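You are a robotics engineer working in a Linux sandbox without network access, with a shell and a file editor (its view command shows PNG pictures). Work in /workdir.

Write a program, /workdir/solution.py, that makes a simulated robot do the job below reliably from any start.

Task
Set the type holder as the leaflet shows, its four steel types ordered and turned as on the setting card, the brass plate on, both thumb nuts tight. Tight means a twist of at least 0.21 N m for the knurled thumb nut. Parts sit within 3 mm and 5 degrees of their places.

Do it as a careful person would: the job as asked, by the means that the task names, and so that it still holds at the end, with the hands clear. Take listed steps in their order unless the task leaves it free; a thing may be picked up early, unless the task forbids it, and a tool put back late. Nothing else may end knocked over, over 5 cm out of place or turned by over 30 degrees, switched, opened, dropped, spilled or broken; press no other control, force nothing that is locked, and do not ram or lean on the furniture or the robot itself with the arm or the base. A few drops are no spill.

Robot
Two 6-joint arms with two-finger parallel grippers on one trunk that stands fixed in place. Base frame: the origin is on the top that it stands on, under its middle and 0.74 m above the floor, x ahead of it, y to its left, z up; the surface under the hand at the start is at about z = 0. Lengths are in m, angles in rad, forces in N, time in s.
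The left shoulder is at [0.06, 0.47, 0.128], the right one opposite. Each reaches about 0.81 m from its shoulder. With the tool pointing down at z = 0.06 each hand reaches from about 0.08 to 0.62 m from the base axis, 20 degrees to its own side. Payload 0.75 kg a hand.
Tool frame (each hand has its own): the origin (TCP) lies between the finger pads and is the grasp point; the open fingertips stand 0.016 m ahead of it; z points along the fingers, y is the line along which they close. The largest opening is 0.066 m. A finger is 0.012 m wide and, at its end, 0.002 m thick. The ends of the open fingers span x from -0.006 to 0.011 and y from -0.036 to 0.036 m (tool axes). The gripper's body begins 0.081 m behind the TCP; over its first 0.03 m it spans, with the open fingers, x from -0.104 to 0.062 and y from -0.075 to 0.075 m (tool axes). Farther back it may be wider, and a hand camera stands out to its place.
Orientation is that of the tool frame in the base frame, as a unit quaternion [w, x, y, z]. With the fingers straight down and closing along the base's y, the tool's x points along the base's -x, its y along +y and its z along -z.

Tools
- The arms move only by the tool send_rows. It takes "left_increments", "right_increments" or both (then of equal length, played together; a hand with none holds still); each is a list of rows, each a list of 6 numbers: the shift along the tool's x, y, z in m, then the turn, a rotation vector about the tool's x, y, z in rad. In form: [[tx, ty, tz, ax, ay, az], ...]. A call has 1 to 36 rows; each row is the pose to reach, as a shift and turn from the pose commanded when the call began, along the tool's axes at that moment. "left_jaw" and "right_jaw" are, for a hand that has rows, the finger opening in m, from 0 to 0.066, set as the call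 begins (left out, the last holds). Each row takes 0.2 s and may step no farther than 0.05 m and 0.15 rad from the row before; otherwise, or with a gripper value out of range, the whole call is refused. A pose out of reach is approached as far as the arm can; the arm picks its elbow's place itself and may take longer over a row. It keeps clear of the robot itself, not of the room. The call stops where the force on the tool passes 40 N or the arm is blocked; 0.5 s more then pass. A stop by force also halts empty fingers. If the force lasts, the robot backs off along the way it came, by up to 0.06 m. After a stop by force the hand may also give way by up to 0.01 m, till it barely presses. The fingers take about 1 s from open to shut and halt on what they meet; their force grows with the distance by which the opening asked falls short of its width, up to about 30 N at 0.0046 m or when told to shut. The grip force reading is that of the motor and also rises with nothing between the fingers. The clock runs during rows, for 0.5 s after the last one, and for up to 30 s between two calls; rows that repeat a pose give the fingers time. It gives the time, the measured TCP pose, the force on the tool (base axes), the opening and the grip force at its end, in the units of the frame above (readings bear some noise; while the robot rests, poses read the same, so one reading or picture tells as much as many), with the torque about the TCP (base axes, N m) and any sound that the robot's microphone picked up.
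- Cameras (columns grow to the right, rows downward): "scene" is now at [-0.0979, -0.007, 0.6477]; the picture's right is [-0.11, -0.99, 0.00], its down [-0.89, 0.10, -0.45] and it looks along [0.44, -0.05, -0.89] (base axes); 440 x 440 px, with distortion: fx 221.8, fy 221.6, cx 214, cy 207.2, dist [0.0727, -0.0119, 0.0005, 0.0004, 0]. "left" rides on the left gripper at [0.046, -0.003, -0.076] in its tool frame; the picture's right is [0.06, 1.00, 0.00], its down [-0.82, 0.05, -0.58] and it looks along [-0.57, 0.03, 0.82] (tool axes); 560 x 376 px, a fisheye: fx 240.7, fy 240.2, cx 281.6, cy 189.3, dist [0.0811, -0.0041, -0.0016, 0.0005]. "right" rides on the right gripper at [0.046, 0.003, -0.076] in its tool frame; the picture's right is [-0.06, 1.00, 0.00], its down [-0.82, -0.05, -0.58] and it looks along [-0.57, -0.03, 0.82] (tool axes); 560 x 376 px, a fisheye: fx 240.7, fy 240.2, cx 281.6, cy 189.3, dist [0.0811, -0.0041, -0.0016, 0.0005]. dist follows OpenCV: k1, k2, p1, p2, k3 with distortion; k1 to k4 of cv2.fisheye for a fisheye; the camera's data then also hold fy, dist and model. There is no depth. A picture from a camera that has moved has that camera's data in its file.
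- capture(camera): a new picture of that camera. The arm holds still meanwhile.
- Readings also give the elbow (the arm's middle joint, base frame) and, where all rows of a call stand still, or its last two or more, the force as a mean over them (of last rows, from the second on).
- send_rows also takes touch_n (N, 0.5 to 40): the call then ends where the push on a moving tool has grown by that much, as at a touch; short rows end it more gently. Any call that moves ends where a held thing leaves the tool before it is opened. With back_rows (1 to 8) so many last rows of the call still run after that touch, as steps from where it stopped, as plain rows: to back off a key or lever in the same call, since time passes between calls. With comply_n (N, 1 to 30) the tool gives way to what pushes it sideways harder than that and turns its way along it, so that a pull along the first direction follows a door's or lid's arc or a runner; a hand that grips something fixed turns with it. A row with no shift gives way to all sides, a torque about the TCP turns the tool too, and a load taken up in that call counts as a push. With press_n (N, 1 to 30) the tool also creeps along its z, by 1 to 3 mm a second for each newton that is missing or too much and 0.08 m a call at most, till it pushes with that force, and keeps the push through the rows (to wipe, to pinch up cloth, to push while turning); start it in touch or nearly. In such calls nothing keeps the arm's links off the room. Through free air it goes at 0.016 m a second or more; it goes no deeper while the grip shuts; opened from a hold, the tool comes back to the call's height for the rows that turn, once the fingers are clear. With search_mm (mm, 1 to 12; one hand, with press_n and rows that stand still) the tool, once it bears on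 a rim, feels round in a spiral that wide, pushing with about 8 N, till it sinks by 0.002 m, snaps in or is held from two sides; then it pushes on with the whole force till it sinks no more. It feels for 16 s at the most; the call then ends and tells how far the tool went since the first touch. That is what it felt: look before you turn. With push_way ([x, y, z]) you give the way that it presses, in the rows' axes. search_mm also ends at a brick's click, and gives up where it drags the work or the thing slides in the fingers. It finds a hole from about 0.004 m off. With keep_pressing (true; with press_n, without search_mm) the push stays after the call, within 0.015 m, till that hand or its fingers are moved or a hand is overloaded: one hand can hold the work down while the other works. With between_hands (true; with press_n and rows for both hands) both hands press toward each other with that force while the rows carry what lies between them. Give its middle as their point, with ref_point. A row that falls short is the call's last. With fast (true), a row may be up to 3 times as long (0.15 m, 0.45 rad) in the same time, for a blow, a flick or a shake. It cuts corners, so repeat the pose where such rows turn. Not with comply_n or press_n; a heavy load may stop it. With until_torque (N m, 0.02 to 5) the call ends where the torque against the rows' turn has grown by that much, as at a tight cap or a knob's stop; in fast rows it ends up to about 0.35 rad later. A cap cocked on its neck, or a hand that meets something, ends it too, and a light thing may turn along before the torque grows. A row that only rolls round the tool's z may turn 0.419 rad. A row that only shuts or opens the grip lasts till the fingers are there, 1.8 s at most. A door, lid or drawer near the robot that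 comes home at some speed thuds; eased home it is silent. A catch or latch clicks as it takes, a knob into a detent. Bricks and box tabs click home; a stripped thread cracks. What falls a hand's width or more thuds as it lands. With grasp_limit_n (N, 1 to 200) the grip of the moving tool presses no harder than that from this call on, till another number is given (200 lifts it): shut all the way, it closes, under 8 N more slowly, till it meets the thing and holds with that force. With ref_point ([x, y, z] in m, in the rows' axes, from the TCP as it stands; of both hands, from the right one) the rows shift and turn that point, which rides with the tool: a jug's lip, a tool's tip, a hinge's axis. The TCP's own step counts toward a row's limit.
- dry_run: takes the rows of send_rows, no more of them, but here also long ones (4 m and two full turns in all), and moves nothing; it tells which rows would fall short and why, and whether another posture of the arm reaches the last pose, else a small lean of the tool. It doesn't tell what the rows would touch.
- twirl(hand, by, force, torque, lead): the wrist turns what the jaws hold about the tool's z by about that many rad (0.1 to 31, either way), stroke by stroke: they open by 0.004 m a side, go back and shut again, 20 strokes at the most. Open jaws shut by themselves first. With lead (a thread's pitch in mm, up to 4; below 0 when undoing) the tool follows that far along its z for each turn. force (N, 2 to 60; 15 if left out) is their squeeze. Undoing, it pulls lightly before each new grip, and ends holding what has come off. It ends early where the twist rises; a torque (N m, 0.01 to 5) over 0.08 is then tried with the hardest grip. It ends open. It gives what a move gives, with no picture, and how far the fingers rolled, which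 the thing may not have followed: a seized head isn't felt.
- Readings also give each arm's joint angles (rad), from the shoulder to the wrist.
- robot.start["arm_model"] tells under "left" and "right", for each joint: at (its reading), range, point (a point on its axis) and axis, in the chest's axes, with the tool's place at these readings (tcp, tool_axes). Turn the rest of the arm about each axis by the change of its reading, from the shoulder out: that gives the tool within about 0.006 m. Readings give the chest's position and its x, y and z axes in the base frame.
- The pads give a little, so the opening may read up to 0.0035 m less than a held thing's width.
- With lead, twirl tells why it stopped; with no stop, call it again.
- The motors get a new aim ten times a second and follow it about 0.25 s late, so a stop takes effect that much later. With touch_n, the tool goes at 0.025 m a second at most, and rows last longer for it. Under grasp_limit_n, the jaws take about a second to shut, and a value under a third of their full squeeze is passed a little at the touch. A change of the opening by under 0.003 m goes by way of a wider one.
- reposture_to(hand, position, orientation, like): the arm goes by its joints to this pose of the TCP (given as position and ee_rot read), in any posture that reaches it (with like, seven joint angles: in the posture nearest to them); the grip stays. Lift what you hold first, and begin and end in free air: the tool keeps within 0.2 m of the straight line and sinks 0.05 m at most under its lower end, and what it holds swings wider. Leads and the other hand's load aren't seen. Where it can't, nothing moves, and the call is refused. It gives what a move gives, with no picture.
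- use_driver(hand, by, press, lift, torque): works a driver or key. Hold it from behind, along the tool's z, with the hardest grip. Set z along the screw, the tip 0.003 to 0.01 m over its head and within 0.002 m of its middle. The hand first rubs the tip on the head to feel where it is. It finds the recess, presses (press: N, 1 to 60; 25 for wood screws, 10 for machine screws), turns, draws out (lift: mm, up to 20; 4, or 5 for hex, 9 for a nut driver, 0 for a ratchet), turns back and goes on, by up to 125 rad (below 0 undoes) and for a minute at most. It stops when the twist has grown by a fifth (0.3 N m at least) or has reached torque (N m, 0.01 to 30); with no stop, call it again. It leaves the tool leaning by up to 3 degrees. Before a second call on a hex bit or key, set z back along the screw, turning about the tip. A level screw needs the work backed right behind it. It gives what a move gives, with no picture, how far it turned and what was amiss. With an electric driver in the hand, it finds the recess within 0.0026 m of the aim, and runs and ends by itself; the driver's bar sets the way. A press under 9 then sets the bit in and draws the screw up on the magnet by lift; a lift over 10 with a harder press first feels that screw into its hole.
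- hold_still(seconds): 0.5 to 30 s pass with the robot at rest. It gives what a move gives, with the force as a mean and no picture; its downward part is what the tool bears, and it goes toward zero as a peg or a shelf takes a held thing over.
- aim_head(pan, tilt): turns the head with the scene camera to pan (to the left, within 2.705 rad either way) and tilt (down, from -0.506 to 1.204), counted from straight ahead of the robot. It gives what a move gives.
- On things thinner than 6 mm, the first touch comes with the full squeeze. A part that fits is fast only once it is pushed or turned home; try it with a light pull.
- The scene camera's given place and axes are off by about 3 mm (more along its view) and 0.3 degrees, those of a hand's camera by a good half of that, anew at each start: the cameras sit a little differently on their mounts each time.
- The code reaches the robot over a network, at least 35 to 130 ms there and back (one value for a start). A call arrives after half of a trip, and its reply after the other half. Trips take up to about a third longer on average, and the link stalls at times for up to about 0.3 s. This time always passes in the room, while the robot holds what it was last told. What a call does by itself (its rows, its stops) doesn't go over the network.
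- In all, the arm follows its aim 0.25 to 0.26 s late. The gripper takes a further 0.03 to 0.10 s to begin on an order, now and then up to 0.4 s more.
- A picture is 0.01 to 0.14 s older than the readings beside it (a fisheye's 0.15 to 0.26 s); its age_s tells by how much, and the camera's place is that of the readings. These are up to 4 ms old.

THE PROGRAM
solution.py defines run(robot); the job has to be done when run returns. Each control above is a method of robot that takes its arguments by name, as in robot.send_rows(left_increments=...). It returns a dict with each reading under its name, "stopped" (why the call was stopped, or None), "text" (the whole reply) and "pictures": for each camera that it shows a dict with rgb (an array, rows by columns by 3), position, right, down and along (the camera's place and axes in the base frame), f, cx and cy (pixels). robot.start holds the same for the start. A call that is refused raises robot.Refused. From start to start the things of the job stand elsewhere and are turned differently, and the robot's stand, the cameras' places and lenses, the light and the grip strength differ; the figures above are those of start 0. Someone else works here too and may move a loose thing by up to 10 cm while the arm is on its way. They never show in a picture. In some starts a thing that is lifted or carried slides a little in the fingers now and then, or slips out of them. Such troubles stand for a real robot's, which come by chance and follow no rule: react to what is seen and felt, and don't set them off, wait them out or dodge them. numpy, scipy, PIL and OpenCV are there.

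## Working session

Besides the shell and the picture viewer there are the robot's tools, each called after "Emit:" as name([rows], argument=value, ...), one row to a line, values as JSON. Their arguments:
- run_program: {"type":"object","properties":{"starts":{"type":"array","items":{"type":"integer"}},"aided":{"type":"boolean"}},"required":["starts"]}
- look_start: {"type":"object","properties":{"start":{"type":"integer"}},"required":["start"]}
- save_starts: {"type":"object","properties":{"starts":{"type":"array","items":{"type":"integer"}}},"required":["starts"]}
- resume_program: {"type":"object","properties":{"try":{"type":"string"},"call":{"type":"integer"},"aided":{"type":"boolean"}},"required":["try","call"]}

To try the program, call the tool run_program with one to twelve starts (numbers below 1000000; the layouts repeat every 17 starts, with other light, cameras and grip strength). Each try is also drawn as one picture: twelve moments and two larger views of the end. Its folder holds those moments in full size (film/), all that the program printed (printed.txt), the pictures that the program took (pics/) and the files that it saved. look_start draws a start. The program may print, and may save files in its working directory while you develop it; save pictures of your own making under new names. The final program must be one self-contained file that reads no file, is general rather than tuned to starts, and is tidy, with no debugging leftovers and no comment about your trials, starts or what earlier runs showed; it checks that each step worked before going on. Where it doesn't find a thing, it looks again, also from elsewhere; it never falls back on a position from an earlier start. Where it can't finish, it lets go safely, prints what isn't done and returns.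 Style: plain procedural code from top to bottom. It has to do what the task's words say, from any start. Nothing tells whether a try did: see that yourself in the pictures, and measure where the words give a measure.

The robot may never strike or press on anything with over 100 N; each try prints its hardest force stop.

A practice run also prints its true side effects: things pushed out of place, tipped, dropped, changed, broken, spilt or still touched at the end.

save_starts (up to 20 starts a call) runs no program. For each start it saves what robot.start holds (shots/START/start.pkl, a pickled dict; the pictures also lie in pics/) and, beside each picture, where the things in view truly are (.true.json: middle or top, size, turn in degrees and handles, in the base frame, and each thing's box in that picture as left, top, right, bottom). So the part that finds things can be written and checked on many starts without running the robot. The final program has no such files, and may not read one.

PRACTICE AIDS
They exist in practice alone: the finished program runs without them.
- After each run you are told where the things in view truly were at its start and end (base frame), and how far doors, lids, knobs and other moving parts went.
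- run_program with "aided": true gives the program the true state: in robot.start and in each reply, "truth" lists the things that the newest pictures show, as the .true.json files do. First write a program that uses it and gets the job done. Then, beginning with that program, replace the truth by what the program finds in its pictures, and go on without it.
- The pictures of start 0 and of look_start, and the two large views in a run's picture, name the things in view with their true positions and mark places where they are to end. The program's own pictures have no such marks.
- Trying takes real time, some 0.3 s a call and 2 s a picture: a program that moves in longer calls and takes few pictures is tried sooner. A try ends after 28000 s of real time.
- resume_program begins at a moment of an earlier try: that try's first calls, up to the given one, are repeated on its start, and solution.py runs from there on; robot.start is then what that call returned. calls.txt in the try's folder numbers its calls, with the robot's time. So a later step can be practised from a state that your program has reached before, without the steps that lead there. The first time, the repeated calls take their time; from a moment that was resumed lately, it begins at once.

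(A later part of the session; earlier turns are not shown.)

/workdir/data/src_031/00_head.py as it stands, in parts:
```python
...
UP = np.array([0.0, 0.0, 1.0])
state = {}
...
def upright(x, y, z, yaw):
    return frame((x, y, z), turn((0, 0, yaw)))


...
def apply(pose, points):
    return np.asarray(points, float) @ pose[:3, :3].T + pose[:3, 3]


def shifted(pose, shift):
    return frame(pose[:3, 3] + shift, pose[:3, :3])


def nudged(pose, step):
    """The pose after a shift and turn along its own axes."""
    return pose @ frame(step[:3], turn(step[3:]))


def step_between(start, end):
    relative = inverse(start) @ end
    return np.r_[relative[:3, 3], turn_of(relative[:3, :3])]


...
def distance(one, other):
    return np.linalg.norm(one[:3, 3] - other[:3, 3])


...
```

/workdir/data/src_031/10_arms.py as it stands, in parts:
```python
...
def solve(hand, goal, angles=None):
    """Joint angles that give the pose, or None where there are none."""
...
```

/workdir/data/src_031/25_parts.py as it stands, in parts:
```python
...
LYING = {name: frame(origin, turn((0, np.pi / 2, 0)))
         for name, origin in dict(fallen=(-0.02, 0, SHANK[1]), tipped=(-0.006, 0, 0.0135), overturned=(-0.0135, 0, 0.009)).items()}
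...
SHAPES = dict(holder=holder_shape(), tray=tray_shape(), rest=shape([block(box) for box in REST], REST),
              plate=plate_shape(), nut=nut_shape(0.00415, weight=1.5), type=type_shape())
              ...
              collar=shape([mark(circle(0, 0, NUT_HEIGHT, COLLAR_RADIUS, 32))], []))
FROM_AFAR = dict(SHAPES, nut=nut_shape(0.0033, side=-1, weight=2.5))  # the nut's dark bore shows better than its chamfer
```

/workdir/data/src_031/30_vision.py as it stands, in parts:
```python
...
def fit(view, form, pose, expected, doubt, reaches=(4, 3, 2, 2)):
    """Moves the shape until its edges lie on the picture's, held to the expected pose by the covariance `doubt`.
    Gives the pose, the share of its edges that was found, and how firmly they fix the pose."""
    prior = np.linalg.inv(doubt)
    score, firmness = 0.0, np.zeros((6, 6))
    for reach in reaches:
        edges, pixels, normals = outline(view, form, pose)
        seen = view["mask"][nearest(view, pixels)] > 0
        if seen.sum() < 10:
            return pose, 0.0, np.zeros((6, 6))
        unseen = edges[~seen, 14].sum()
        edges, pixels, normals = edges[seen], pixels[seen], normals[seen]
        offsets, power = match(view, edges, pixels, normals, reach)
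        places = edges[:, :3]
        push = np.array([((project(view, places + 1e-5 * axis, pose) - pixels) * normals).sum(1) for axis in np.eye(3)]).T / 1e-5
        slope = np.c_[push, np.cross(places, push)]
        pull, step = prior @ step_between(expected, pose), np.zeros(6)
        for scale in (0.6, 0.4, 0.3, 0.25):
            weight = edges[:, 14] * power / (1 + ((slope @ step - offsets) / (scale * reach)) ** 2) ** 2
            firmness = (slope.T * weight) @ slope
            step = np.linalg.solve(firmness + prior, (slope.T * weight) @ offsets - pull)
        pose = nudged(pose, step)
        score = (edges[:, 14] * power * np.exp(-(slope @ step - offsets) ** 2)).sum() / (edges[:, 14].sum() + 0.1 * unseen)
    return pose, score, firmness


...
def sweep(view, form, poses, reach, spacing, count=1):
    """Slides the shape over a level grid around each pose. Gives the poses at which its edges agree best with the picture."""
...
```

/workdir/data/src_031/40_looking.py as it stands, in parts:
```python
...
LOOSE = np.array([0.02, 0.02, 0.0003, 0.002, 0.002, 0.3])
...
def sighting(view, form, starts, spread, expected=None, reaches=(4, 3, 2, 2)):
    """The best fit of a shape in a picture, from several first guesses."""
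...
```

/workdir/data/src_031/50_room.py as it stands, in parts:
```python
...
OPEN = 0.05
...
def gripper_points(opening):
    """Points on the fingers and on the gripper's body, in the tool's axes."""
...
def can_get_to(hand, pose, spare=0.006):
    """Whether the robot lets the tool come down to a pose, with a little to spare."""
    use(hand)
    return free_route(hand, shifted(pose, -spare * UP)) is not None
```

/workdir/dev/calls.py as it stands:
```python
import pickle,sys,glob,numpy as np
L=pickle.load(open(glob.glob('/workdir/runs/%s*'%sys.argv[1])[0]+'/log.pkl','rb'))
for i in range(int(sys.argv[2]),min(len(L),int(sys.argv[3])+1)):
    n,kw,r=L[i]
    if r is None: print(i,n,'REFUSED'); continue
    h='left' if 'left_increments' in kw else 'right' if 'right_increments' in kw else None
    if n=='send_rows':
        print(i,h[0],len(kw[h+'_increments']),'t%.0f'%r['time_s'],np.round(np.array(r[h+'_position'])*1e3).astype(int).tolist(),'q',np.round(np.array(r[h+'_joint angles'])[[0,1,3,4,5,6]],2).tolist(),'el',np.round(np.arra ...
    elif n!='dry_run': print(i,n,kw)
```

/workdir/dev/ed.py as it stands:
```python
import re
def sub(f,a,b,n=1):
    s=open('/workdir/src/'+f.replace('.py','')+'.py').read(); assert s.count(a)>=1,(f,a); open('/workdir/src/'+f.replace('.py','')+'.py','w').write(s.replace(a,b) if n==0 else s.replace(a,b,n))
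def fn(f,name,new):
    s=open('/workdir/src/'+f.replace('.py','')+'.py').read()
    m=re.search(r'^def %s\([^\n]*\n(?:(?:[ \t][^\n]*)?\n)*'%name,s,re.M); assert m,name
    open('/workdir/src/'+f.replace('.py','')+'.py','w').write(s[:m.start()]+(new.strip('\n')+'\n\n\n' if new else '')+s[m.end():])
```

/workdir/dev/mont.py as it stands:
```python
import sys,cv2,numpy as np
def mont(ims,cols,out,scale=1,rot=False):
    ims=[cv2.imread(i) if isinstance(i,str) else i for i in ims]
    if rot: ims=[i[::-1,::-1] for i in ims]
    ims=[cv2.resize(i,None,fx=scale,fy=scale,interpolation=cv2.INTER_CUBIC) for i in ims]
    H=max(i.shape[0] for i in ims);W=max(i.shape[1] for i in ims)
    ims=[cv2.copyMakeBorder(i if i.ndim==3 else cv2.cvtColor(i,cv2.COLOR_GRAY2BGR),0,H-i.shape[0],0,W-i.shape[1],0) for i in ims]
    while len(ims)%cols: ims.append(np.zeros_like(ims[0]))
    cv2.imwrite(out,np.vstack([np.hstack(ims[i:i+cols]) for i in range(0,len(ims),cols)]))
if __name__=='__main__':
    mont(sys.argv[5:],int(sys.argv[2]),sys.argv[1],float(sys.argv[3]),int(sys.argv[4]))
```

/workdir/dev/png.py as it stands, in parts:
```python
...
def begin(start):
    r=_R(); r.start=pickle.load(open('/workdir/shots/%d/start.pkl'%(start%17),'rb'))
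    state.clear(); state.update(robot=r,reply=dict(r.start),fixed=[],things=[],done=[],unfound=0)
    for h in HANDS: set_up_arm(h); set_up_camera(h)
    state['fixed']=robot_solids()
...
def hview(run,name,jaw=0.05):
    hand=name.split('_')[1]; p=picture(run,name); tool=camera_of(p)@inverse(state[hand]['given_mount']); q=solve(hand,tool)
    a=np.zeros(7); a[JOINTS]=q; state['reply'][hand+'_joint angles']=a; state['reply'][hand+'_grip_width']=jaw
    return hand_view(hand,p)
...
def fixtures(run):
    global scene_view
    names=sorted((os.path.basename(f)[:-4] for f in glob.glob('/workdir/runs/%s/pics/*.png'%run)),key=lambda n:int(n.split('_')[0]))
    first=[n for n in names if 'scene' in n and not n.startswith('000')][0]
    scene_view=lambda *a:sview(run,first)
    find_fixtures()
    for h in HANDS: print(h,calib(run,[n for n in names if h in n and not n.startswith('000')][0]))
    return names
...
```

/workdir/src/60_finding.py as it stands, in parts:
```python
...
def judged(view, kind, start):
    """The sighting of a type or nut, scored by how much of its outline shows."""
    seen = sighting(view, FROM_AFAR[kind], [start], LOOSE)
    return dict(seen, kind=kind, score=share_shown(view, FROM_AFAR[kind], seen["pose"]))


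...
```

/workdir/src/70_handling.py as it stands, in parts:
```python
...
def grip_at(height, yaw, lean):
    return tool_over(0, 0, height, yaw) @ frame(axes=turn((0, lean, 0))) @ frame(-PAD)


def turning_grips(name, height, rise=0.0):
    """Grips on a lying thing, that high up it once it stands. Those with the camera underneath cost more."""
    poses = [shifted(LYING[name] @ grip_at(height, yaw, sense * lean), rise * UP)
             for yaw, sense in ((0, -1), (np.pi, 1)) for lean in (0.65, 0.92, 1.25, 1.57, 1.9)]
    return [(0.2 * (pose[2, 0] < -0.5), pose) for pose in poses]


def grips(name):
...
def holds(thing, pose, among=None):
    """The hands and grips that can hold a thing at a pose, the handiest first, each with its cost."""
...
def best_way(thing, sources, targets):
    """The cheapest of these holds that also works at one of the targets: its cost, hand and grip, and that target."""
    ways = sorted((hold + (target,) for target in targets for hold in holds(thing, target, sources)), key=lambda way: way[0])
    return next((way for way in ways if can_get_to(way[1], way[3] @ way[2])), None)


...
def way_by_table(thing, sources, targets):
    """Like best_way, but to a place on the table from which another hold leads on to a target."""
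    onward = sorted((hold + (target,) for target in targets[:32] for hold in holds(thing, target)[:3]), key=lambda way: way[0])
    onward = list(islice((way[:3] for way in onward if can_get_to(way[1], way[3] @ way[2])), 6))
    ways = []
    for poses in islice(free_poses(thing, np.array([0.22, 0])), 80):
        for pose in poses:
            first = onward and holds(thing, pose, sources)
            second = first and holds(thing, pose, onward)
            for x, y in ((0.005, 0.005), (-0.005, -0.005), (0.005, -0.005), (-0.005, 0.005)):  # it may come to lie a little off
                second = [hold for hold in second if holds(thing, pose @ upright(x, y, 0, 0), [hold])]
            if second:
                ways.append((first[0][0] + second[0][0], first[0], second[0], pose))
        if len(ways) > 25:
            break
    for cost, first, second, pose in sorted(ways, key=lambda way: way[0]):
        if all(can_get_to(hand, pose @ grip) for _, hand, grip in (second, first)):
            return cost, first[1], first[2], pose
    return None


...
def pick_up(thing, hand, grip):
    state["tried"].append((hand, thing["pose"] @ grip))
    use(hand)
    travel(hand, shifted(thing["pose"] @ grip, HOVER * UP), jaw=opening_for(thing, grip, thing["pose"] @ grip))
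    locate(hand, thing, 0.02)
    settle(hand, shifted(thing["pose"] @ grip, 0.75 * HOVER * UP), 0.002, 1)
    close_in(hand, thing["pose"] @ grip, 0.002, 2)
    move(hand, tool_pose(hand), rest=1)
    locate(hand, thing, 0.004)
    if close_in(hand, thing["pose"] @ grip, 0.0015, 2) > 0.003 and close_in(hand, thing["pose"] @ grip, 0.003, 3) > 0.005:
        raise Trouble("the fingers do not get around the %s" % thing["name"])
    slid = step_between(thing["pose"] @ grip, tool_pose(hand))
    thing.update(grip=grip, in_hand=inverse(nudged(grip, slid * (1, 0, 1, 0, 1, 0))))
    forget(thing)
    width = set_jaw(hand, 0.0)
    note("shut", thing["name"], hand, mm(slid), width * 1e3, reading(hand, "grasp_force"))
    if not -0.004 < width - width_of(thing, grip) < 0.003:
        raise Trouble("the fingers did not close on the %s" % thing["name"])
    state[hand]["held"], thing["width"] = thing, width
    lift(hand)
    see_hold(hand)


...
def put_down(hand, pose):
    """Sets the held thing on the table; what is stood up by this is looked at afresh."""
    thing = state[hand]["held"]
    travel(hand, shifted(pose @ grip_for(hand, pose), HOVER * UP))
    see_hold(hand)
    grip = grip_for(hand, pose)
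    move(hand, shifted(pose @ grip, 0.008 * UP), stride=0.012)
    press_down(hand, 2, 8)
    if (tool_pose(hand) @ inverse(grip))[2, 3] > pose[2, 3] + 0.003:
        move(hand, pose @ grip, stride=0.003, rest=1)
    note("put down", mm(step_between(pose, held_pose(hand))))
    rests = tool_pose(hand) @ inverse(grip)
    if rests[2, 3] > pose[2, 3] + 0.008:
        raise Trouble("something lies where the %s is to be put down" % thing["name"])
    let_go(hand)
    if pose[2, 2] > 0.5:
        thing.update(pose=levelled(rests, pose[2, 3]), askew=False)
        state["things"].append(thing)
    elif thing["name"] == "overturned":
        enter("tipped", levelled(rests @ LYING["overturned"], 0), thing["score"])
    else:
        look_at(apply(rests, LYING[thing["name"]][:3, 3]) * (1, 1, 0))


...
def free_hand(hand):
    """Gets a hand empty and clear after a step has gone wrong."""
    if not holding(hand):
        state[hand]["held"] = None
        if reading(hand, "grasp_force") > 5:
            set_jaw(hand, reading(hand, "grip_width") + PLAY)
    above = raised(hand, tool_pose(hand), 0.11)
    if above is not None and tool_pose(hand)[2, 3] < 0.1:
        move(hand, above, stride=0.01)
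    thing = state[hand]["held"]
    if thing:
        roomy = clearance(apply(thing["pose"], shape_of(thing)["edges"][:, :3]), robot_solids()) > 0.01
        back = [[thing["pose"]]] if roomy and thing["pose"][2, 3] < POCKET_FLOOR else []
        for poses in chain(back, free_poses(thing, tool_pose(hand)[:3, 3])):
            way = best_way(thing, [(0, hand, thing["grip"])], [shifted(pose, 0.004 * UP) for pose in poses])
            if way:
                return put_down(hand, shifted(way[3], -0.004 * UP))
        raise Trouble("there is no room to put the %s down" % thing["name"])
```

Emit:
run_program(starts=[0,3,5])

```text
start 0: the program ran to its end; ended at 576 s after 516 calls; force stops 0; side effects: none; picture: runs/033_start0/film.png
truly, at the start (base frame, m): steel type middle [0.134, -0.033, 0.021], turned -50.0 degrees; steel type middle [0.126, 0.262, 0.021], turned 37.0 degrees; steel type middle [0.141, 0.088, 0.021], turned 11.0 degrees; steel type middle [0.176, 0.005, 0.021], turned 179.0 degrees; brass retaining plate middle [0.213, -0.29, 0.017], turned -90.0 degrees; knurled thumb nut middle [0.302, -0.286, 0.008], turned 73.0 degrees; knurled thumb nut middle [0.333, -0.058, 0.008], turned -88.0 degrees; setting card middle [0.522, 0.199, 0.089], turned -73.0 degrees; type holder leaflet middle [0.511, -0.22, 0.133], turned -85.0 degrees
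truly, at the end (base frame, m): steel type middle [0.182, -0.058, 0.009], turned 8.0 degrees; steel type middle [0.126, 0.262, 0.021], turned 37.0 degrees; steel type middle [0.141, 0.088, 0.021], turned 11.0 degrees; steel type middle [0.176, 0.005, 0.021], turned 179.0 degrees; brass retaining plate middle [0.213, -0.29, 0.017], turned -90.0 degrees; knurled thumb nut middle [0.302, -0.286, 0.008], turned 73.0 degrees; knurled thumb nut middle [0.333, -0.058, 0.008], turned -88.0 degrees; type holder leaflet middle [0.511, -0.22, 0.133], turned -85.0 degrees
Trouble: no hand can bring the fallen to its place.
Trouble: no hand can bring the fallen to its place.
Trouble: no hand can bring the fallen to its place.
Trouble: no hand can bring the fallen to its place.
Trouble: no hand can bring the fallen to its place.
Trouble: no hand can bring the fallen to its place.
Trouble: no hand can bring the fallen to its place.
Trouble: no hand can bring the fallen to its place.
Trouble: no hand can bring the fallen to its place.
Trouble: no hand can bring the fallen to its place.
Trouble: no hand can bring the fallen to its place.
Trouble: no hand can bring the fallen to its place.
Trouble: no hand can bring the fallen to its place.
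Trouble: no hand can bring the fallen to its place.

start 3: the program ran to its end; ended at 540 s after 492 calls; force stops 0; side effects: none; picture: runs/033_start3/film.png
truly, at the start (base frame, m): steel type middle [0.339, 0.423, 0.021], turned -147.0 degrees; steel type middle [0.127, 0.008, 0.021], turned -97.0 degrees; steel type middle [0.345, 0.314, 0.021], turned 132.0 degrees; steel type middle [0.299, 0.225, 0.021], turned -5.0 degrees; brass retaining plate middle [0.163, -0.19, 0.017], turned -90.0 degrees; knurled thumb nut middle [0.37, 0.128, 0.008], turned -130.0 degrees; knurled thumb nut middle [0.085, -0.233, 0.008], turned 109.0 degrees; setting card middle [0.491, 0.354, 0.089], turned -109.0 degrees; type holder leaflet middle [0.46, -0.129, 0.133], turned -86.0 degrees
truly, at the end (base frame, m): steel type middle [0.285, 0.32, 0.021], turned 135.0 degrees; steel type middle [0.087, 0.179, 0.021], turned -2.0 degrees; steel type middle [0.367, 0.308, 0.009], turned 157.0 degrees; steel type middle [0.299, 0.225, 0.021], turned -5.0 degrees; brass retaining plate middle [0.163, -0.19, 0.017], turned -90.0 degrees; knurled thumb nut middle [0.37, 0.128, 0.008], turned -130.0 degrees; knurled thumb nut middle [0.085, -0.233, 0.008], turned 109.0 degrees; setting card middle [0.491, 0.354, 0.089], turned -109.0 degrees
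Trouble: no hand can bring the fallen to its place.
Trouble: no hand can bring the fallen to its place.
Trouble: no hand can bring the fallen to its place.
Trouble: no hand can bring the fallen to its place.
Trouble: no hand can bring the fallen to its place.
Trouble: no hand can bring the fallen to its place.
Trouble: no hand can bring the fallen to its place.
Trouble: no hand can bring the fallen to its place.
Trouble: no hand can bring the fallen to its place.
Trouble: no hand can bring the fallen to its place.
Trouble: no hand can bring the fallen to its place.
Trouble: no hand can bring the fallen to its place.
Trouble: no hand can bring the fallen to its place.
Trouble: no hand can bring the fallen to its place.

start 5: the program ran to its end; ended at 784 s after 708 calls; force stops 0; side effects: th type is still touched; picture: runs/033_start5/film.png
truly, at the start (base frame, m): steel type middle [0.224, -0.028, 0.021], turned 68.0 degrees; steel type middle [0.191, -0.11, 0.021], turned 168.0 degrees; steel type middle [0.228, -0.091, 0.021], turned -114.0 degrees; steel type middle [0.219, 0.087, 0.021], turned -123.0 degrees; brass retaining plate middle [0.063, -0.29, 0.017], turned -90.0 degrees; knurled thumb nut middle [-0.059, -0.275, 0.008], turned 164.0 degrees; knurled thumb nut middle [0.162, -0.368, 0.008], turned 128.0 degrees; type holder leaflet middle [0.387, -0.341, 0.133], turned -97.0 degrees; setting card middle [0.351, 0.145, 0.089], turned -82.0 degrees
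truly, at the end (base frame, m): steel type middle [0.214, -0.008, 0.021], turned 51.0 degrees; steel type middle [0.181, -0.245, 0.021], turned -44.0 degrees; steel type middle [0.184, -0.085, 0.009], turned -66.0 degrees; steel type middle [0.219, 0.087, 0.021], turned -123.0 degrees; brass retaining plate middle [0.063, -0.29, 0.017], turned -90.0 degrees; knurled thumb nut middle [-0.059, -0.275, 0.008], turned 164.0 degrees; knurled thumb nut middle [0.162, -0.368, 0.008], turned 128.0 degrees; type holder leaflet middle [0.387, -0.341, 0.133], turned -97.0 degrees; setting card middle [0.351, 0.145, 0.089], turned -82.0 degrees
Trouble: the fallen has slipped out of the fingers.
Trouble: something lies where the fallen is to be put down.
Trouble: something lies where the fallen is to be put down.
Trouble: something lies where the fallen is to be put down.
Trouble: something lies where the fallen is to be put down.
Trouble: something lies where the fallen is to be put down.
Trouble: something lies where the fallen is to be put down.
Trouble: something lies where the fallen is to be put down.
Trouble: something lies where the fallen is to be put down.
Trouble: something lies where the fallen is to be put down.
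Trouble: something lies where the fallen is to be put down.
Trouble: something lies where the fallen is to be put down.
Trouble: something lies where the fallen is to be put down.
Trouble: something lies where the fallen is to be put down.
Trouble: something lies where the fallen is to be put down.
Trouble: something lies where the fallen is to be put down.
Trouble: something lies where the fallen is to be put down.
Trouble: something lies where the fallen is to be put down.
Trouble: something lies where the fallen is to be put down.
Trouble: something lies where the fallen is to be put down.
Trouble: something lies where the fallen is to be put down.
Trouble: something lies where the fallen is to be put down.
Trouble: something lies where the fallen is to be put down.
Trouble: something lies where the fallen is to be put down.
Trouble: something lies where the fallen is to be put down.
Trouble: something lies where the fallen is to be put down.
Trouble: something lies where the fallen is to be put down.
Trouble: something lies where the fallen is to be put down.
Trouble: something lies where the fallen is to be put down.
```

```bash
cd /workdir; for s in 0 3 5; do echo == $s; grep -v "examine\|^#[0-9]* spot\|mount\|calibrate" runs/033_start$s/notes.txt | awk '/TROUBLE/{n++} n<4' | tail -n 42 | cut -c1-160; done
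```

```text
== 0
#66 locate K [ 2.1  0.7  2.2 -0.1 -0.2 -1.5] 0.61
#70 locate K [ 0.2 -0.6  1.4  0.2 -0.4  0.4] 0.61
#72 close in [-2.  -0.2  2.   0.1 -0.2  0.2] -2.28 [0.8, 6.7, -1.2]
#73 shut K right [-2.  -0.2  2.   0.1 -0.2  0.2] 17.30 29.80
#75 in hand [ 0.3  0.2  0.9  0.2 -1.4 -0.1] 0.47 width 17.30
#75 in hand [  9.1  -0.    0.1   0.  -12.6  -0. ] 0.50 width 17.30
#83 FELLED K [136.  -48.5   0. ]
#85 search 1 0
#120 dry run: 9 row 9 (row 9: the arm would meet the robot's body; short by 0.005 m and 0.0 rad; another posture of the arm reaches the la
#123 dry run: 9 row 7, 8, 9 (row 7: the arm would meet the robot's body; short by 0.02 m and 0.035 rad; no clear posture reaches the last 
#126 TROUBLE no hand can bring the fallen to its place
#150 dry run: 9 row 9 (row 9: the arm would meet the robot's body; short by 0.005 m and 0.0 rad; another posture of the arm reaches the la
#153 dry run: 9 row 7, 8, 9 (row 7: the arm would meet the robot's body; short by 0.02 m and 0.035 rad; no clear posture reaches the last 
#156 TROUBLE no hand can bring the fallen to its place
#180 dry run: 9 row 9 (row 9: the arm would meet the robot's body; short by 0.005 m and 0.0 rad; another posture of the arm reaches the la
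#183 dry run: 9 row 7, 8, 9 (row 7: the arm would meet the robot's body; short by 0.02 m and 0.035 rad; no clear posture reaches the last 
#186 TROUBLE no hand can bring the fallen to its place
#210 dry run: 9 row 9 (row 9: the arm would meet the robot's body; short by 0.005 m and 0.0 rad; another posture of the arm reaches the la
#213 dry run: 9 row 7, 8, 9 (row 7: the arm would meet the robot's body; short by 0.02 m and 0.035 rad; no clear posture reaches the last 
== 3
#68 close in [ 1.8  1.2  2.3 -0.5  0.4  0.2] -2.28 [-2.0, -0.4, 1.1]
#70 shut K left [ 1.6  0.9 -0.4 -0.1  0.3  0.2] 17.20 30.40
#72 in hand [-0.  -0.6 -0.8  0.2  0.2 -0.1] 0.67 width 17.20
#78 FELLED K [282.1 320.5   0. ]
#80 search 1 0
#88 STOOD K True
#109 locate 4 [-1.1  3.8  2.6  0.9 -0.2  0.7] 0.57
#114 locate 4 [ 0.5  0.1  1.8 -0.3 -0.3  0.1] 0.56
#117 shut 4 right [ 0.4 -0.5  0.4  0.1 -0.1  0.1] 17.00 29.90
#119 in hand [ 0.  -0.8  0.6 -0.5  0.1  0. ] 0.53 width 17.00
#125 FELLED 4 [116.4  18.6   0. ]
#127 search 1 0
#143 dry run: 9  row 7, 8, 9 (row 7: the arm would meet the robot's body; short by 0.025 m and 0.035 rad; no clear posture reaches the las
#150 take fallen left relay 0.57 lean 0.33 [75.7 33.3 -0. ] [ 90. 150.   0.] 18.00
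#154 locate fallen [ 0.2  2.7 -5.7 -0.7  0.3  0.4] 0.76
#157 close in [ 0.9 -0.  -1.9  0.   0.1  0.2] 2.12 [1.8, 4.2, 13.6]
#161 locate fallen [-0.3 -0.5  1.3  0.1  0.  -3. ] 0.54
#163 close in [ 1.3 -0.7 -0.8  0.   0.2 -0.3] 1.22 [1.0, -1.6, 10.8]
#166 shut fallen left [ 0.6  2.4 -1.1 -0.4 -0.1 -0. ] 17.20 29.90
#168 in hand [ 0.5  0.2  4.8 -0.   0.5  0.6] 0.66 width 17.20
#173 in hand [ 0.7 -0.1  1.  -0.  -2.2  0.2] 0.65 width 17.20
#175 press 2 {} None [] [1.6, -0.9, 5.5]
#176 put down [ 1.  -0.5  3.1 -0.2 -0.2 -0.2]
#204 take fallen left direct 0.28 lean 0.65 [ 89.  150.5   0. ] [ 99. 180.  20.] 18.00
#209 locate fallen [-0.1 -1.7 -4.7 -0.2 -0.1  1.6] 0.56
#213 locate fallen [ 1.6  1.1  3.5  0.1 -0.1 -2.1] 0.48
#215 shut fallen left [ 0.1  0.1  0.1 -0.1  0.2  0.4] 17.00 30.10
#217 in hand [-1.9  0.4  3.1 -0.  -1.6  0.1] 0.64 width 17.00
#223 in hand [ 0.3 -0.3  2.3  0.3 -3.   0.3] 0.77 width 17.00
#225 press 2 {} None [] [-0.7, 1.0, 4.2]
#226 put down [ 6.1 -1.6 -1.8 -0.7 -1.5  0.3]
#233 STOOD 4 True
#253 locate 3 [-0.7  1.   4.   1.3  0.9 -2.3] 0.71
#257 locate 3 [-0.4 -0.   1.2 -0.2 -0.5  0.9] 0.61
#260 shut 3 left [ 0.9  0.9 -0.5 -0.   0.   0. ] 17.20 29.60
#262 in hand [-1.2  0.  -0.1  0.   1.5 -0.1] 0.47 width 17.20
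#262 in hand [-3.1  0.1 -0.4 -0.1  4.  -0. ] 0.68 width 17.20
#269 FELLED 3 [353.6 329.3   0. ]
#271 search 1 0
#297 TROUBLE no hand can bring the fallen to its place
#312 TROUBLE no hand can bring the fallen to its place
#327 TROUBLE no hand can bring the fallen to its place
== 5
#256 locate fallen [ 2.8 -1.1  1.2  0.1 -0.  -0.4] 0.56
#260 locate fallen [ 0.1  0.1 -0.   0.3 -0.2 -5.9] 0.58
#263 shut fallen right [-0.2  0.1  0.9  0.3 -0.3  0.3] 17.00 33.40
#265 in hand [ 2.3  0.   1.5 -0.  -5.9  0.1] 0.48 width 17.00
#270 in hand [-0.1 -0.1  1.4 -0.1  0.6 -0.1] 0.55 width 17.00
#272 press 2 {} None [] [0.5, 0.1, 3.1]
#273 put down [ 4.1  0.6  0.  -0.  -0.1  0.5]
#280 STOOD 4 True
#301 locate 3 [ 3.3 -5.2  0.4  0.4  0.2 -0.6] 0.69
#306 locate 3 [-0.3  0.8  1.5  0.2  0.2  2.1] 0.53
#308 close in [-1.4  0.2 -3.1 -0.1 -0.3 -0.3] 2.61 [-0.9, -1.1, -2.7]
#310 shut 3 right [ 0.2  0.9  1.4 -0.2 -0.1  0.1] 16.90 32.80
#312 in hand [ 0.3  0.4  0.5 -0.5 -0.5  0.1] 0.51 width 16.90
#318 FELLED 3 [230.7 -92.1   0. ]
#320 search 1 0
#355 take fallen right direct 0.97 lean 0.32 [178.3 -86.9   0. ] [399. -60.  20.] 12.60
#360 locate fallen [-3.9 -3.7 -6.3  1.  -0.6  2.8] 0.76
#363 close in [ 1.9 -1.5 -1.   0.5  0.5  0.4] 1.53 [-0.9, 1.2, 8.4]
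#365 locate fallen [ 0.3 -0.3  1.  -0.1  0.1 -0.4] 0.69
#368 shut fallen right [ 1.4 -0.2  0.   0.2  0.1  0.1] 12.50 33.00
#370 in hand [-0.4  0.1 -1.3 -0.   0.9 -0.3] 0.79 width 12.40
#376 in hand [-1.1  0.1  6.7 -0.   3.2 -0.3] 0.86 width 12.40
#378 press 2 {} None [] [-2.0, -4.2, 3.7]
#379 put down [ 9.1  2.7 -1.9 -0.  -1.4 -0.6]
#379 TROUBLE something lies where the fallen is to be put down
#387 in hand [ 2.2 -0.5 -0.9  0.2 -4.2  0.2] 0.82 width 12.40
#389 press 2 {} None [] [-0.3, -2.6, 5.3]
#390 put down [ 0.2 -0.7  4.6 -0.2  0.4  0.4]
#421 take fallen left direct 1.01 lean 0.32 [180.8 -76.2   0. ] [399. -60.  20.] 12.60
#425 locate fallen [-4.7  5.  -3.4 -0.7  0.1  0.1] 0.74
#428 close in [ 2.7  0.3 -6.3 -0.3  0.3 -0.4] 6.83 [-1.5, 13.0, 15.6]
#431 locate fallen [ 0.3  0.1  5.2  0.2  0.  -0.5] 0.67
#433 close in [ 2.5  0.6 -4.1 -0.2  0.1 -0.1] 4.67 [-1.1, 15.2, 21.7]
#436 shut fallen left [ 2.6  0.1 -4.2 -0.4 -0.1  0.2] 12.10 33.40
#438 in hand [-0.6  0.4  2.8 -0.   0.8 -0.3] 0.84 width 12.10
#444 in hand [-1.  -0.1  6.4  0.   2.5  0.1] 0.86 width 12.10
#446 press 2 {} None [] [-1.8, 3.0, 3.2]
#447 put down [10.8 -2.2 -1.8  0.1 -1.5  0.5]
#447 TROUBLE something lies where the fallen is to be put down
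#455 in hand [ 0.7 -0.   2.7  0.  -1.1 -0. ] 0.81 width 12.10
#457 press 2 {} None [] [0.9, 10.1, 3.1]
#458 put down [-1.4  0.7 11.3  0.7  0.3  0. ]
```

```bash
cd /workdir; cat > /tmp/zoom.py <<'EOF'
import sys,os,glob,cv2,numpy as np
sys.path.insert(0,'/workdir/dev')
from mont import mont
run=sys.argv[1]; d='/workdir/runs/'+run
caps=[int(l.split()[0]) for l in open(d+'/calls.txt') if 'capture' in l]
files=[f for f in sorted(glob.glob(d+'/pics/*.png'),key=lambda f:int(os.path.basename(f).split('_')[0])) if not os.path.basename(f).startswith('000')]
ims=[]
for a in sys.argv[2:]:
    k=max(i for i,c in enumerate(caps) if c<=int(a)); f=files[k]; im=cv2.imread(f); im=(255*(im/255.)**0.75).astype(np.uint8)[::-1,::-1]
    im=cv2.resize(im[150:300,215:345],None,fx=3.4,fy=3.4,interpolation=cv2.INTER_CUBIC)
    cv2.putText(im,'%d %s'%(caps[k],os.path.basename(f)[:-4]),(5,18),0,0.6,(0,0,255),2); ims.append(im)
mont(ims,3,'/workdir/v/a.png',1)
EOF
python3 /tmp/zoom.py 033_start5 365 370 376 438 444 455
```

```text
(no output)
```

View /workdir/v/a.png

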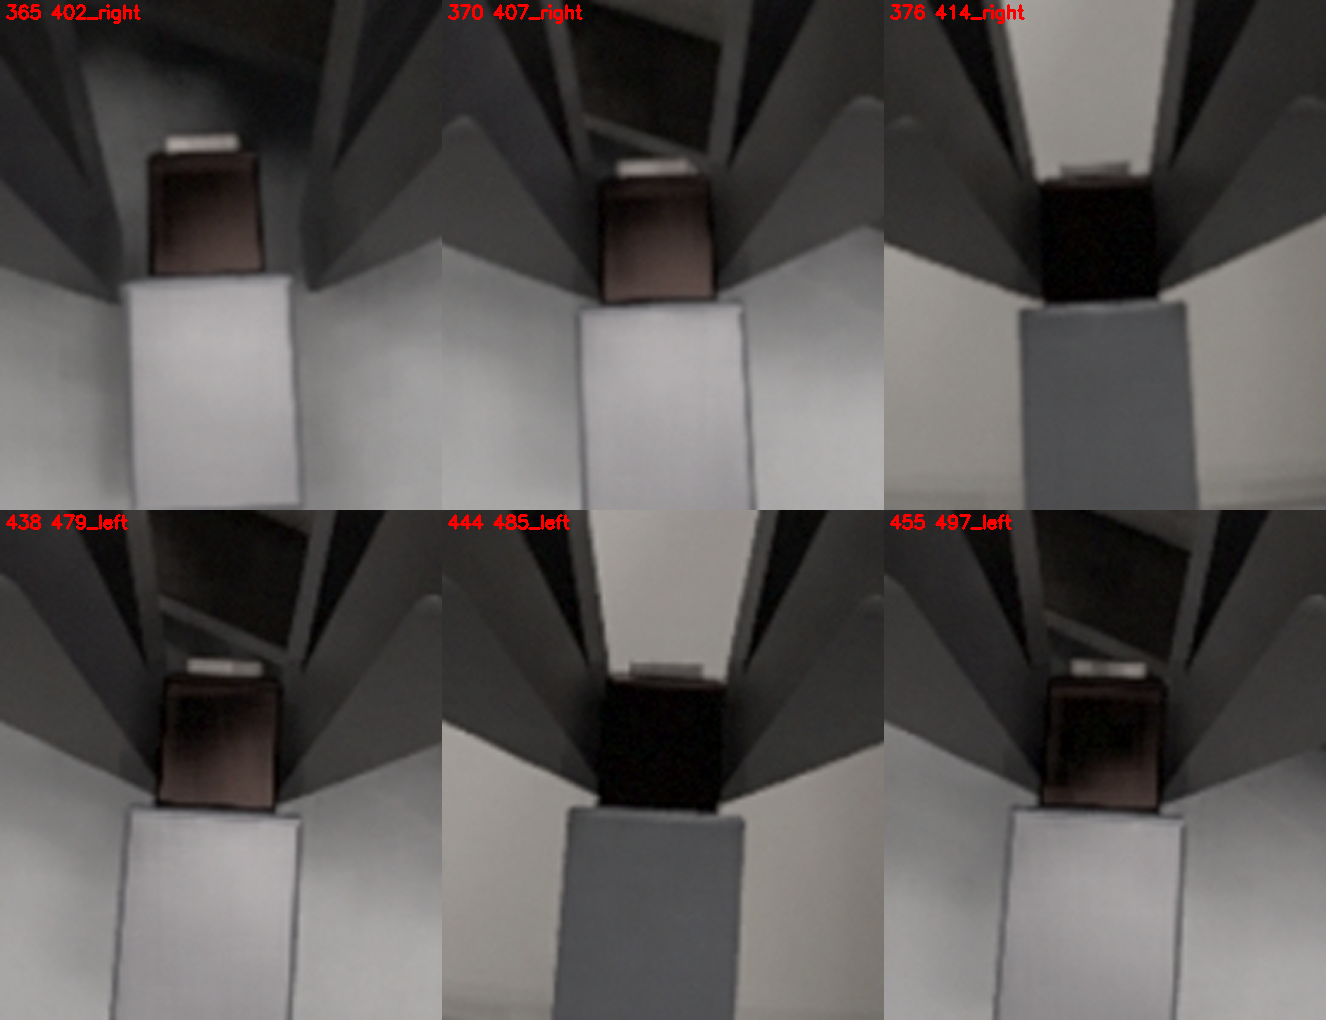

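```bash
cd /workdir; python3 dev/calls.py 033_start5 424 459; grep "mount\|calibrate" runs/033_start5/notes.txt; sed -n '/^#458 /,/^#500 /p' runs/033_start5/notes.txt | cut -c1-150 | head -20
```

```text
424 l 5 t428 [151, -92, 56] q [1.51, 1.0, 0.56, -0.3, 1.67, -1.19] el  F [1, -2, 2] w24.1  
425 capture {'camera': 'left'}
426 l 2 t430 [155, -96, 44] q [1.5, 1.05, 0.49, -0.29, 1.69, -1.21] el  F [-2, 11, 0] w24.1  
427 l 3 t431 [156, -95, 18] q [1.5, 1.04, 0.59, -0.3, 1.61, -1.18] el  F [-1, -5, 13] w23.5  
428 l 2 t432 [157, -95, 18] q [1.5, 1.05, 0.58, -0.3, 1.61, -1.17] el  F [-2, 13, 16] w22.8  
429 l 2 t433 [157, -95, 18] q [1.5, 1.06, 0.56, -0.3, 1.62, -1.18] el  F [-3, 14, 11] w23.4  
430 l 2 t434 [157, -95, 18] q [1.5, 1.06, 0.56, -0.3, 1.62, -1.18] el  F [-2, 12, 11] w23.3  
431 capture {'camera': 'left'}
432 l 2 t435 [157, -95, 18] q [1.5, 1.04, 0.6, -0.3, 1.59, -1.18] el  F [-1, -3, 12] w23.1  
433 l 2 t436 [157, -96, 18] q [1.5, 1.04, 0.6, -0.3, 1.59, -1.18] el  F [-1, 15, 22] w22.6  
434 l 2 t437 [157, -96, 18] q [1.5, 1.05, 0.58, -0.3, 1.61, -1.18] el  F [-2, 16, 16] w22.5  
435 l 2 t438 [157, -95, 18] q [1.5, 1.03, 0.61, -0.3, 1.58, -1.18] el  F [2, 2, 10] w23.4  
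436 l 2 t439 [156, -97, 18] q [1.5, 1.03, 0.61, -0.3, 1.58, -1.18] el  F [0, 8, 6] w12.1  
437 l 8 t442 [154, -98, 52] q [1.5, 1.04, 0.48, -0.28, 1.7, -1.22] el  F [-1, 11, -2] w12.1  
438 capture {'camera': 'left'}
440 l 3 t443 [156, -97, 121] q [1.51, 0.84, 0.65, -0.3, 1.6, -1.18] el  F [1, -12, 0] w12.1  
441 l 26 t449 [347, -75, 126] q [1.38, 0.84, 1.01, -1.23, 1.28, 1.61] el  F [0, -3, 0] w12.1  
442 l 2 t450 [364, -72, 129] q [1.36, 0.84, 1.04, -1.32, 1.25, 1.86] el  F [-2, -2, 1] w12.1  
443 l 5 t451 [365, -72, 75] q [1.36, 0.92, 1.07, -1.37, 1.23, 2.0] el  F [-1, -1, 1] w12.1  
444 capture {'camera': 'left'}
445 l 5 t453 [369, -70, 41] q [1.36, 1.0, 1.08, -1.45, 1.23, 2.09] el  F [-2, 3, 4] w12.1  
446 l 8 t455 [370, -71, 41] q [1.36, 1.0, 1.08, -1.45, 1.23, 2.09] el  F [-2, 3, 3] w12.1  
447 l 6 t457 [371, -72, 41] q [1.36, 1.02, 1.06, -1.46, 1.24, 2.1] el  F [-5, 11, 13] w12.1  
448 l 7 t459 [371, -69, 74] q [1.35, 0.94, 1.07, -1.41, 1.24, 2.0] el  F [0, -4, -4] w12.1  
451 l 3 t461 [372, -70, 133] q [1.35, 0.85, 1.04, -1.37, 1.26, 1.88] el  F [1, -1, -4] w12.1  
452 l 26 t466 [174, -94, 134] q [1.49, 0.81, 0.67, -0.35, 1.59, -0.99] el  F [-1, 1, -3] w12.1  
453 l 2 t468 [160, -96, 132] q [1.49, 0.8, 0.66, -0.28, 1.59, -1.19] el  F [0, 0, -4] w12.1  
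454 l 6 t469 [155, -96, 55] q [1.48, 0.98, 0.57, -0.24, 1.64, -1.23] el  F [-1, 8, -1] w12.1  
455 capture {'camera': 'left'}
456 l 5 t471 [158, -95, 18] q [1.49, 1.03, 0.61, -0.27, 1.58, -1.19] el  F [-1, 12, 5] w12.1  
457 l 8 t473 [158, -95, 18] q [1.49, 1.03, 0.61, -0.27, 1.59, -1.19] el  F [1, 10, 3] w12.1  
458 l 6 t475 [158, -95, 18] q [1.49, 1.0, 0.66, -0.27, 1.54, -1.18] el  F [0, 4, 11] w12.1  
459 l 10 t478 [156, -96, 80] q [1.49, 0.92, 0.61, -0.26, 1.62, -1.21] el  F [2, -14, -1] w12.1  
#0 mount left [-1.2 -0.4 -1.4] 0.91
#0 mount right [-3.   0.5  2.8] 0.93
#10 mount right [-2.7  0.5  2. ] 0.89
#10 calibrate right [-7.4 -5.6  1.   0.4 -0.8  3.3] 0.66
#15 mount left [-1.2 -0.4 -1.4] 0.87
#15 calibrate left [ -1.3 -15.8   2.4  -1.3  -0.1   2.7] 0.76
#458 put down [-1.4  0.7 11.3  0.7  0.3  0. ]
#458 TROUBLE something lies where the fallen is to be put down
#465 in hand [ 0.1 -0.1  0.3  0.  -0.1  0.1] 0.85 width 12.10
#467 press 2 {} None [] [-0.4, -2.8, 3.4]
#468 put down [ 2.1 -0.9 11.6  0.2  0.  -0.1]
#468 TROUBLE something lies where the fallen is to be put down
#475 in hand [ 0. -0. -0. -0. -0.  0.] 0.86 width 12.10
#477 press 2 {} None [] [-0.1, 0.8, 2.9]
#478 put down [-2.4  0.4 11.6  0.5  0.4  0.5]
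#478 TROUBLE something lies where the fallen is to be put down
#485 in hand [ 0.  -0.  -0.  -0.  -0.1  0. ] 0.85 width 12.10
#487 press 2 {} None [] [-0.4, -6.2, 3.0]
#488 put down [ 1.   0.4 11.6  0.7  0.1 -0.1]
#488 TROUBLE something lies where the fallen is to be put down
#495 in hand [-0.  -0.  -0.  -0.   0.1  0. ] 0.87 width 12.10
#497 press 2 {} None [] [0.3, 1.9, 2.4]
#498 put down [-3.4  0.  11.5  0.4  0.6  0.5]
#498 TROUBLE something lies where the fallen is to be put down
#505 in hand [-0. -0. -0. -0.  0.  0.] 0.86 width 12.10
#507 press 2 {} None [] [-1.6, 6.0, 3.5]
```

```bash
cd /workdir; python3 - <<'EOF'
exec(open('/workdir/dev/ed.py').read())
# size as a nuisance of the fit
sub('30_vision','''    prior = np.linalg.inv(doubt)
''','''    prior, size_prior = np.linalg.inv(doubt), form.get("size_doubt", 1e-6) ** -2
''')
sub('30_vision','''        slope = np.c_[push, np.cross(places, push)]
        pull, step = prior @ step_between(expected, pose), np.zeros(6)
        for scale in (0.6, 0.4, 0.3, 0.25):
            weight = edges[:, 14] * power / (1 + ((slope @ step - offsets) / (scale * reach)) ** 2) ** 2
            firmness = (slope.T * weight) @ slope
            step = np.linalg.solve(firmness + prior, (slope.T * weight) @ offsets - pull)
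        pose = nudged(pose, step)
        score = (edges[:, 14] * power * np.exp(-(slope @ step - offsets) ** 2)).sum() / (edges[:, 14].sum() + 0.1 * unseen)
''','''        slope, swell = np.c_[push, np.cross(places, push)], (push * (places - places.mean(0))).sum(1)
        pull, misses = prior @ step_between(expected, pose), offsets
        for scale in (0.6, 0.4, 0.3, 0.25):
            weight = edges[:, 14] * power / (1 + (misses / (scale * reach)) ** 2) ** 2
            sizing = weight * swell / (weight @ swell ** 2 + size_prior)
            weighted = slope.T * weight - np.outer(slope.T @ (weight * swell), sizing)
            firmness = weighted @ slope
            step = np.linalg.solve(firmness + prior, weighted @ offsets - pull)
            misses = offsets - slope @ step
            misses = misses - swell * (sizing @ misses)
        pose = nudged(pose, step)
        score = (edges[:, 14] * power * np.exp(-misses ** 2)).sum() / (edges[:, 14].sum() + 0.1 * unseen)
''')
sub('25_parts','''FROM_AFAR = dict(''','''SHAPES["fallen"]["size_doubt"] = 0.06  # with the light, its outline shows on either side of its chamfers
FROM_AFAR = dict(''')
fn('70_handling','turning_grips','''
def turning_grips(name, height, rise=0.0):
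    """Grips on a lying thing, that high up it once it stands. Those with the camera underneath cost more."""
    poses = [shifted(LYING[name] @ grip_at(height, yaw, sense * lean), rise * UP)
             for yaw, sense in ((0, -1), (np.pi, 1)) for lean in (0.65, 0.92, 1.25, 1.57, 1.9)]
    return [(0.2 * (pose[2, 0] < -0.5), pose) for pose in poses if apply(pose, gripper_points(OPEN))[:, 2].min() > 0]
''')
sub('70_handling','''    onward = sorted((hold + (target,) for target in targets[:32] for hold in holds(thing, target)[:3]), key=lambda way: way[0])
    onward = list(islice((way[:3] for way in onward if can_get_to(way[1], way[3] @ way[2])), 6))
    ways = []
''','''    ends = sorted((hold + (target,) for target in targets[:32] for hold in holds(thing, target)), key=lambda way: way[0])
    onward, ways = [], []
    for cost, hand, grip, target in ends:
        known = any(hand == other and np.allclose(grip, same) for _, other, same in onward)
        if len(onward) < 6 and not known and can_get_to(hand, target @ grip):
            onward.append((cost, hand, grip))
''')
sub('70_handling','''    if rests[2, 3] > pose[2, 3] + 0.008:
''','''    if rests[2, 3] > pose[2, 3] + 0.009 + 0.003 * len(thing["barred"]):
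        thing["barred"].append(pose)
''')
sub('70_handling','''    state[hand]["held"], thing["width"] = thing, width
''','''    thing.update(width=width, barred=[])
    state[hand]["held"] = thing
''')
sub('70_handling','''            way = best_way(thing, [(0, hand, thing["grip"])], [shifted(pose, 0.004 * UP) for pose in poses])
''','''            poses = [shifted(pose, 0.004 * UP) for pose in poses if all(distance(pose, other) > 0.05 for other in thing["barred"])]
            way = best_way(thing, [(0, hand, thing["grip"])], poses)
''')
EOF
cat > /tmp/z2.py <<'EOF'
exec(open('/workdir/dev/png.py').read())
for run,n,cases in (('033_start5',5,None),('032_start3',3,None)):
    begin(n); names=fixtures(run)
    caps=[int(l.split()[0]) for l in open('/workdir/runs/%s/calls.txt'%run) if 'capture' in l]; files=[x for x in names if not x.startswith('000')]
    at=None
    for l in open('/workdir/runs/%s/notes.txt'%run):
        if 'take fallen' in l: at=np.array(l.split('[')[1].split(']')[0].split(),float)/1e3; first=True; lean=l.split('lean')[1].split()[0]
        if 'locate fallen' in l and first:
            first=False; c=int(l.split()[0][1:]); name=files[max(i for i,k in enumerate(caps) if k<=c)]
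            hand=name.split('_')[1]; d=state[hand]['doubt'].copy(); view=hview(run,name,0.032); out=[]
            for sd in (1e-6,0.06):
                SHAPES['fallen']['size_doubt']=sd
                starts=sweep(view,SHAPES['fallen'],[upright(*at,y) for y in np.arange(64)*np.pi/32],0.02,0.0015,7)
                start=max(starts,key=lambda s:judged(view,'fallen',s)['score'])
                seen=sighting(view,SHAPES['fallen'],[start],LOOSE); out.append('z %5.1f score %.2f judged %.2f'%(seen['pose'][2,3]*1e3,seen['score'],judged(view,'fallen',start)['score']))
            state[hand]['doubt']=d
            print(name,lean,*out,sep=' | ')
EOF
python3 /tmp/z2.py
```

```text
left 0.7629143589682976
right 0.6593736130736864
182_right | 0.33 | z  -1.7 score 0.66 judged 0.61 | z  -0.0 score 0.68 judged 0.59
240_right | 0.32 | z  -2.9 score 0.60 judged 0.52 | z  -0.4 score 0.59 judged 0.30
288_right | 0.92 | z  -3.9 score 0.48 judged 0.47 | z   0.0 score 0.35 judged 0.30
397_right | 0.32 | z  -9.4 score 0.62 judged 0.60 | z  -1.0 score 0.67 judged 0.57
465_left | 0.32 | z  -5.3 score 0.73 judged 0.68 | z  -3.1 score 0.72 judged 0.52
left 0.8226927920674855
right 0.827869412183084
182_right | 0.00 | z   2.3 score 0.64 judged 0.54 | z   0.3 score 0.65 judged 0.53
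225_left | 0.92 | z   2.2 score 0.75 judged 0.74 | z   1.3 score 0.75 judged 0.66
254_right | 0.92 | z   0.5 score 0.68 judged 0.62 | z  -0.6 score 0.69 judged 0.60
346_left | 0.33 | z  -1.8 score 0.56 judged 0.45 | z   0.0 score 0.59 judged 0.41
383_left | 0.65 | z  -2.6 score 0.59 judged 0.63 | z  -0.9 score 0.54 judged 0.49
406_left | 0.92 | z   0.5 score 0.78 judged 0.74 | z   0.2 score 0.78 judged 0.76
429_left | 0.65 | z  -2.4 score 0.59 judged 0.61 | z  -0.8 score 0.59 judged 0.50
459_left | 0.33 | z   0.1 score 0.63 judged 0.64 | z   0.1 score 0.63 judged 0.64
482_left | 0.92 | z   0.5 score 0.78 judged 0.76 | z   0.4 score 0.78 judged 0.76
504_left | 0.65 | z  -2.9 score 0.53 judged 0.58 | z  -1.0 score 0.53 judged 0.46
539_left | 0.00 | z  -1.2 score 0.56 judged 0.57 | z  -1.1 score 0.56 judged 0.56
576_left | 0.65 | z  -8.9 score 0.59 judged 0.55 | z  -1.0 score 0.55 judged 0.49
601_left | 0.92 | z  -0.2 score 0.72 judged 0.71 | z  -1.0 score 0.72 judged 0.62
633_right | 0.00 | z  -0.2 score 0.76 judged 0.68 | z   0.6 score 0.76 judged 0.70
670_left | 0.92 | z   1.1 score 0.61 judged 0.60 | z   0.8 score 0.60 judged 0.58
700_right | 0.92 | z   1.9 score 0.66 judged 0.64 | z   1.3 score 0.66 judged 0.62
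```

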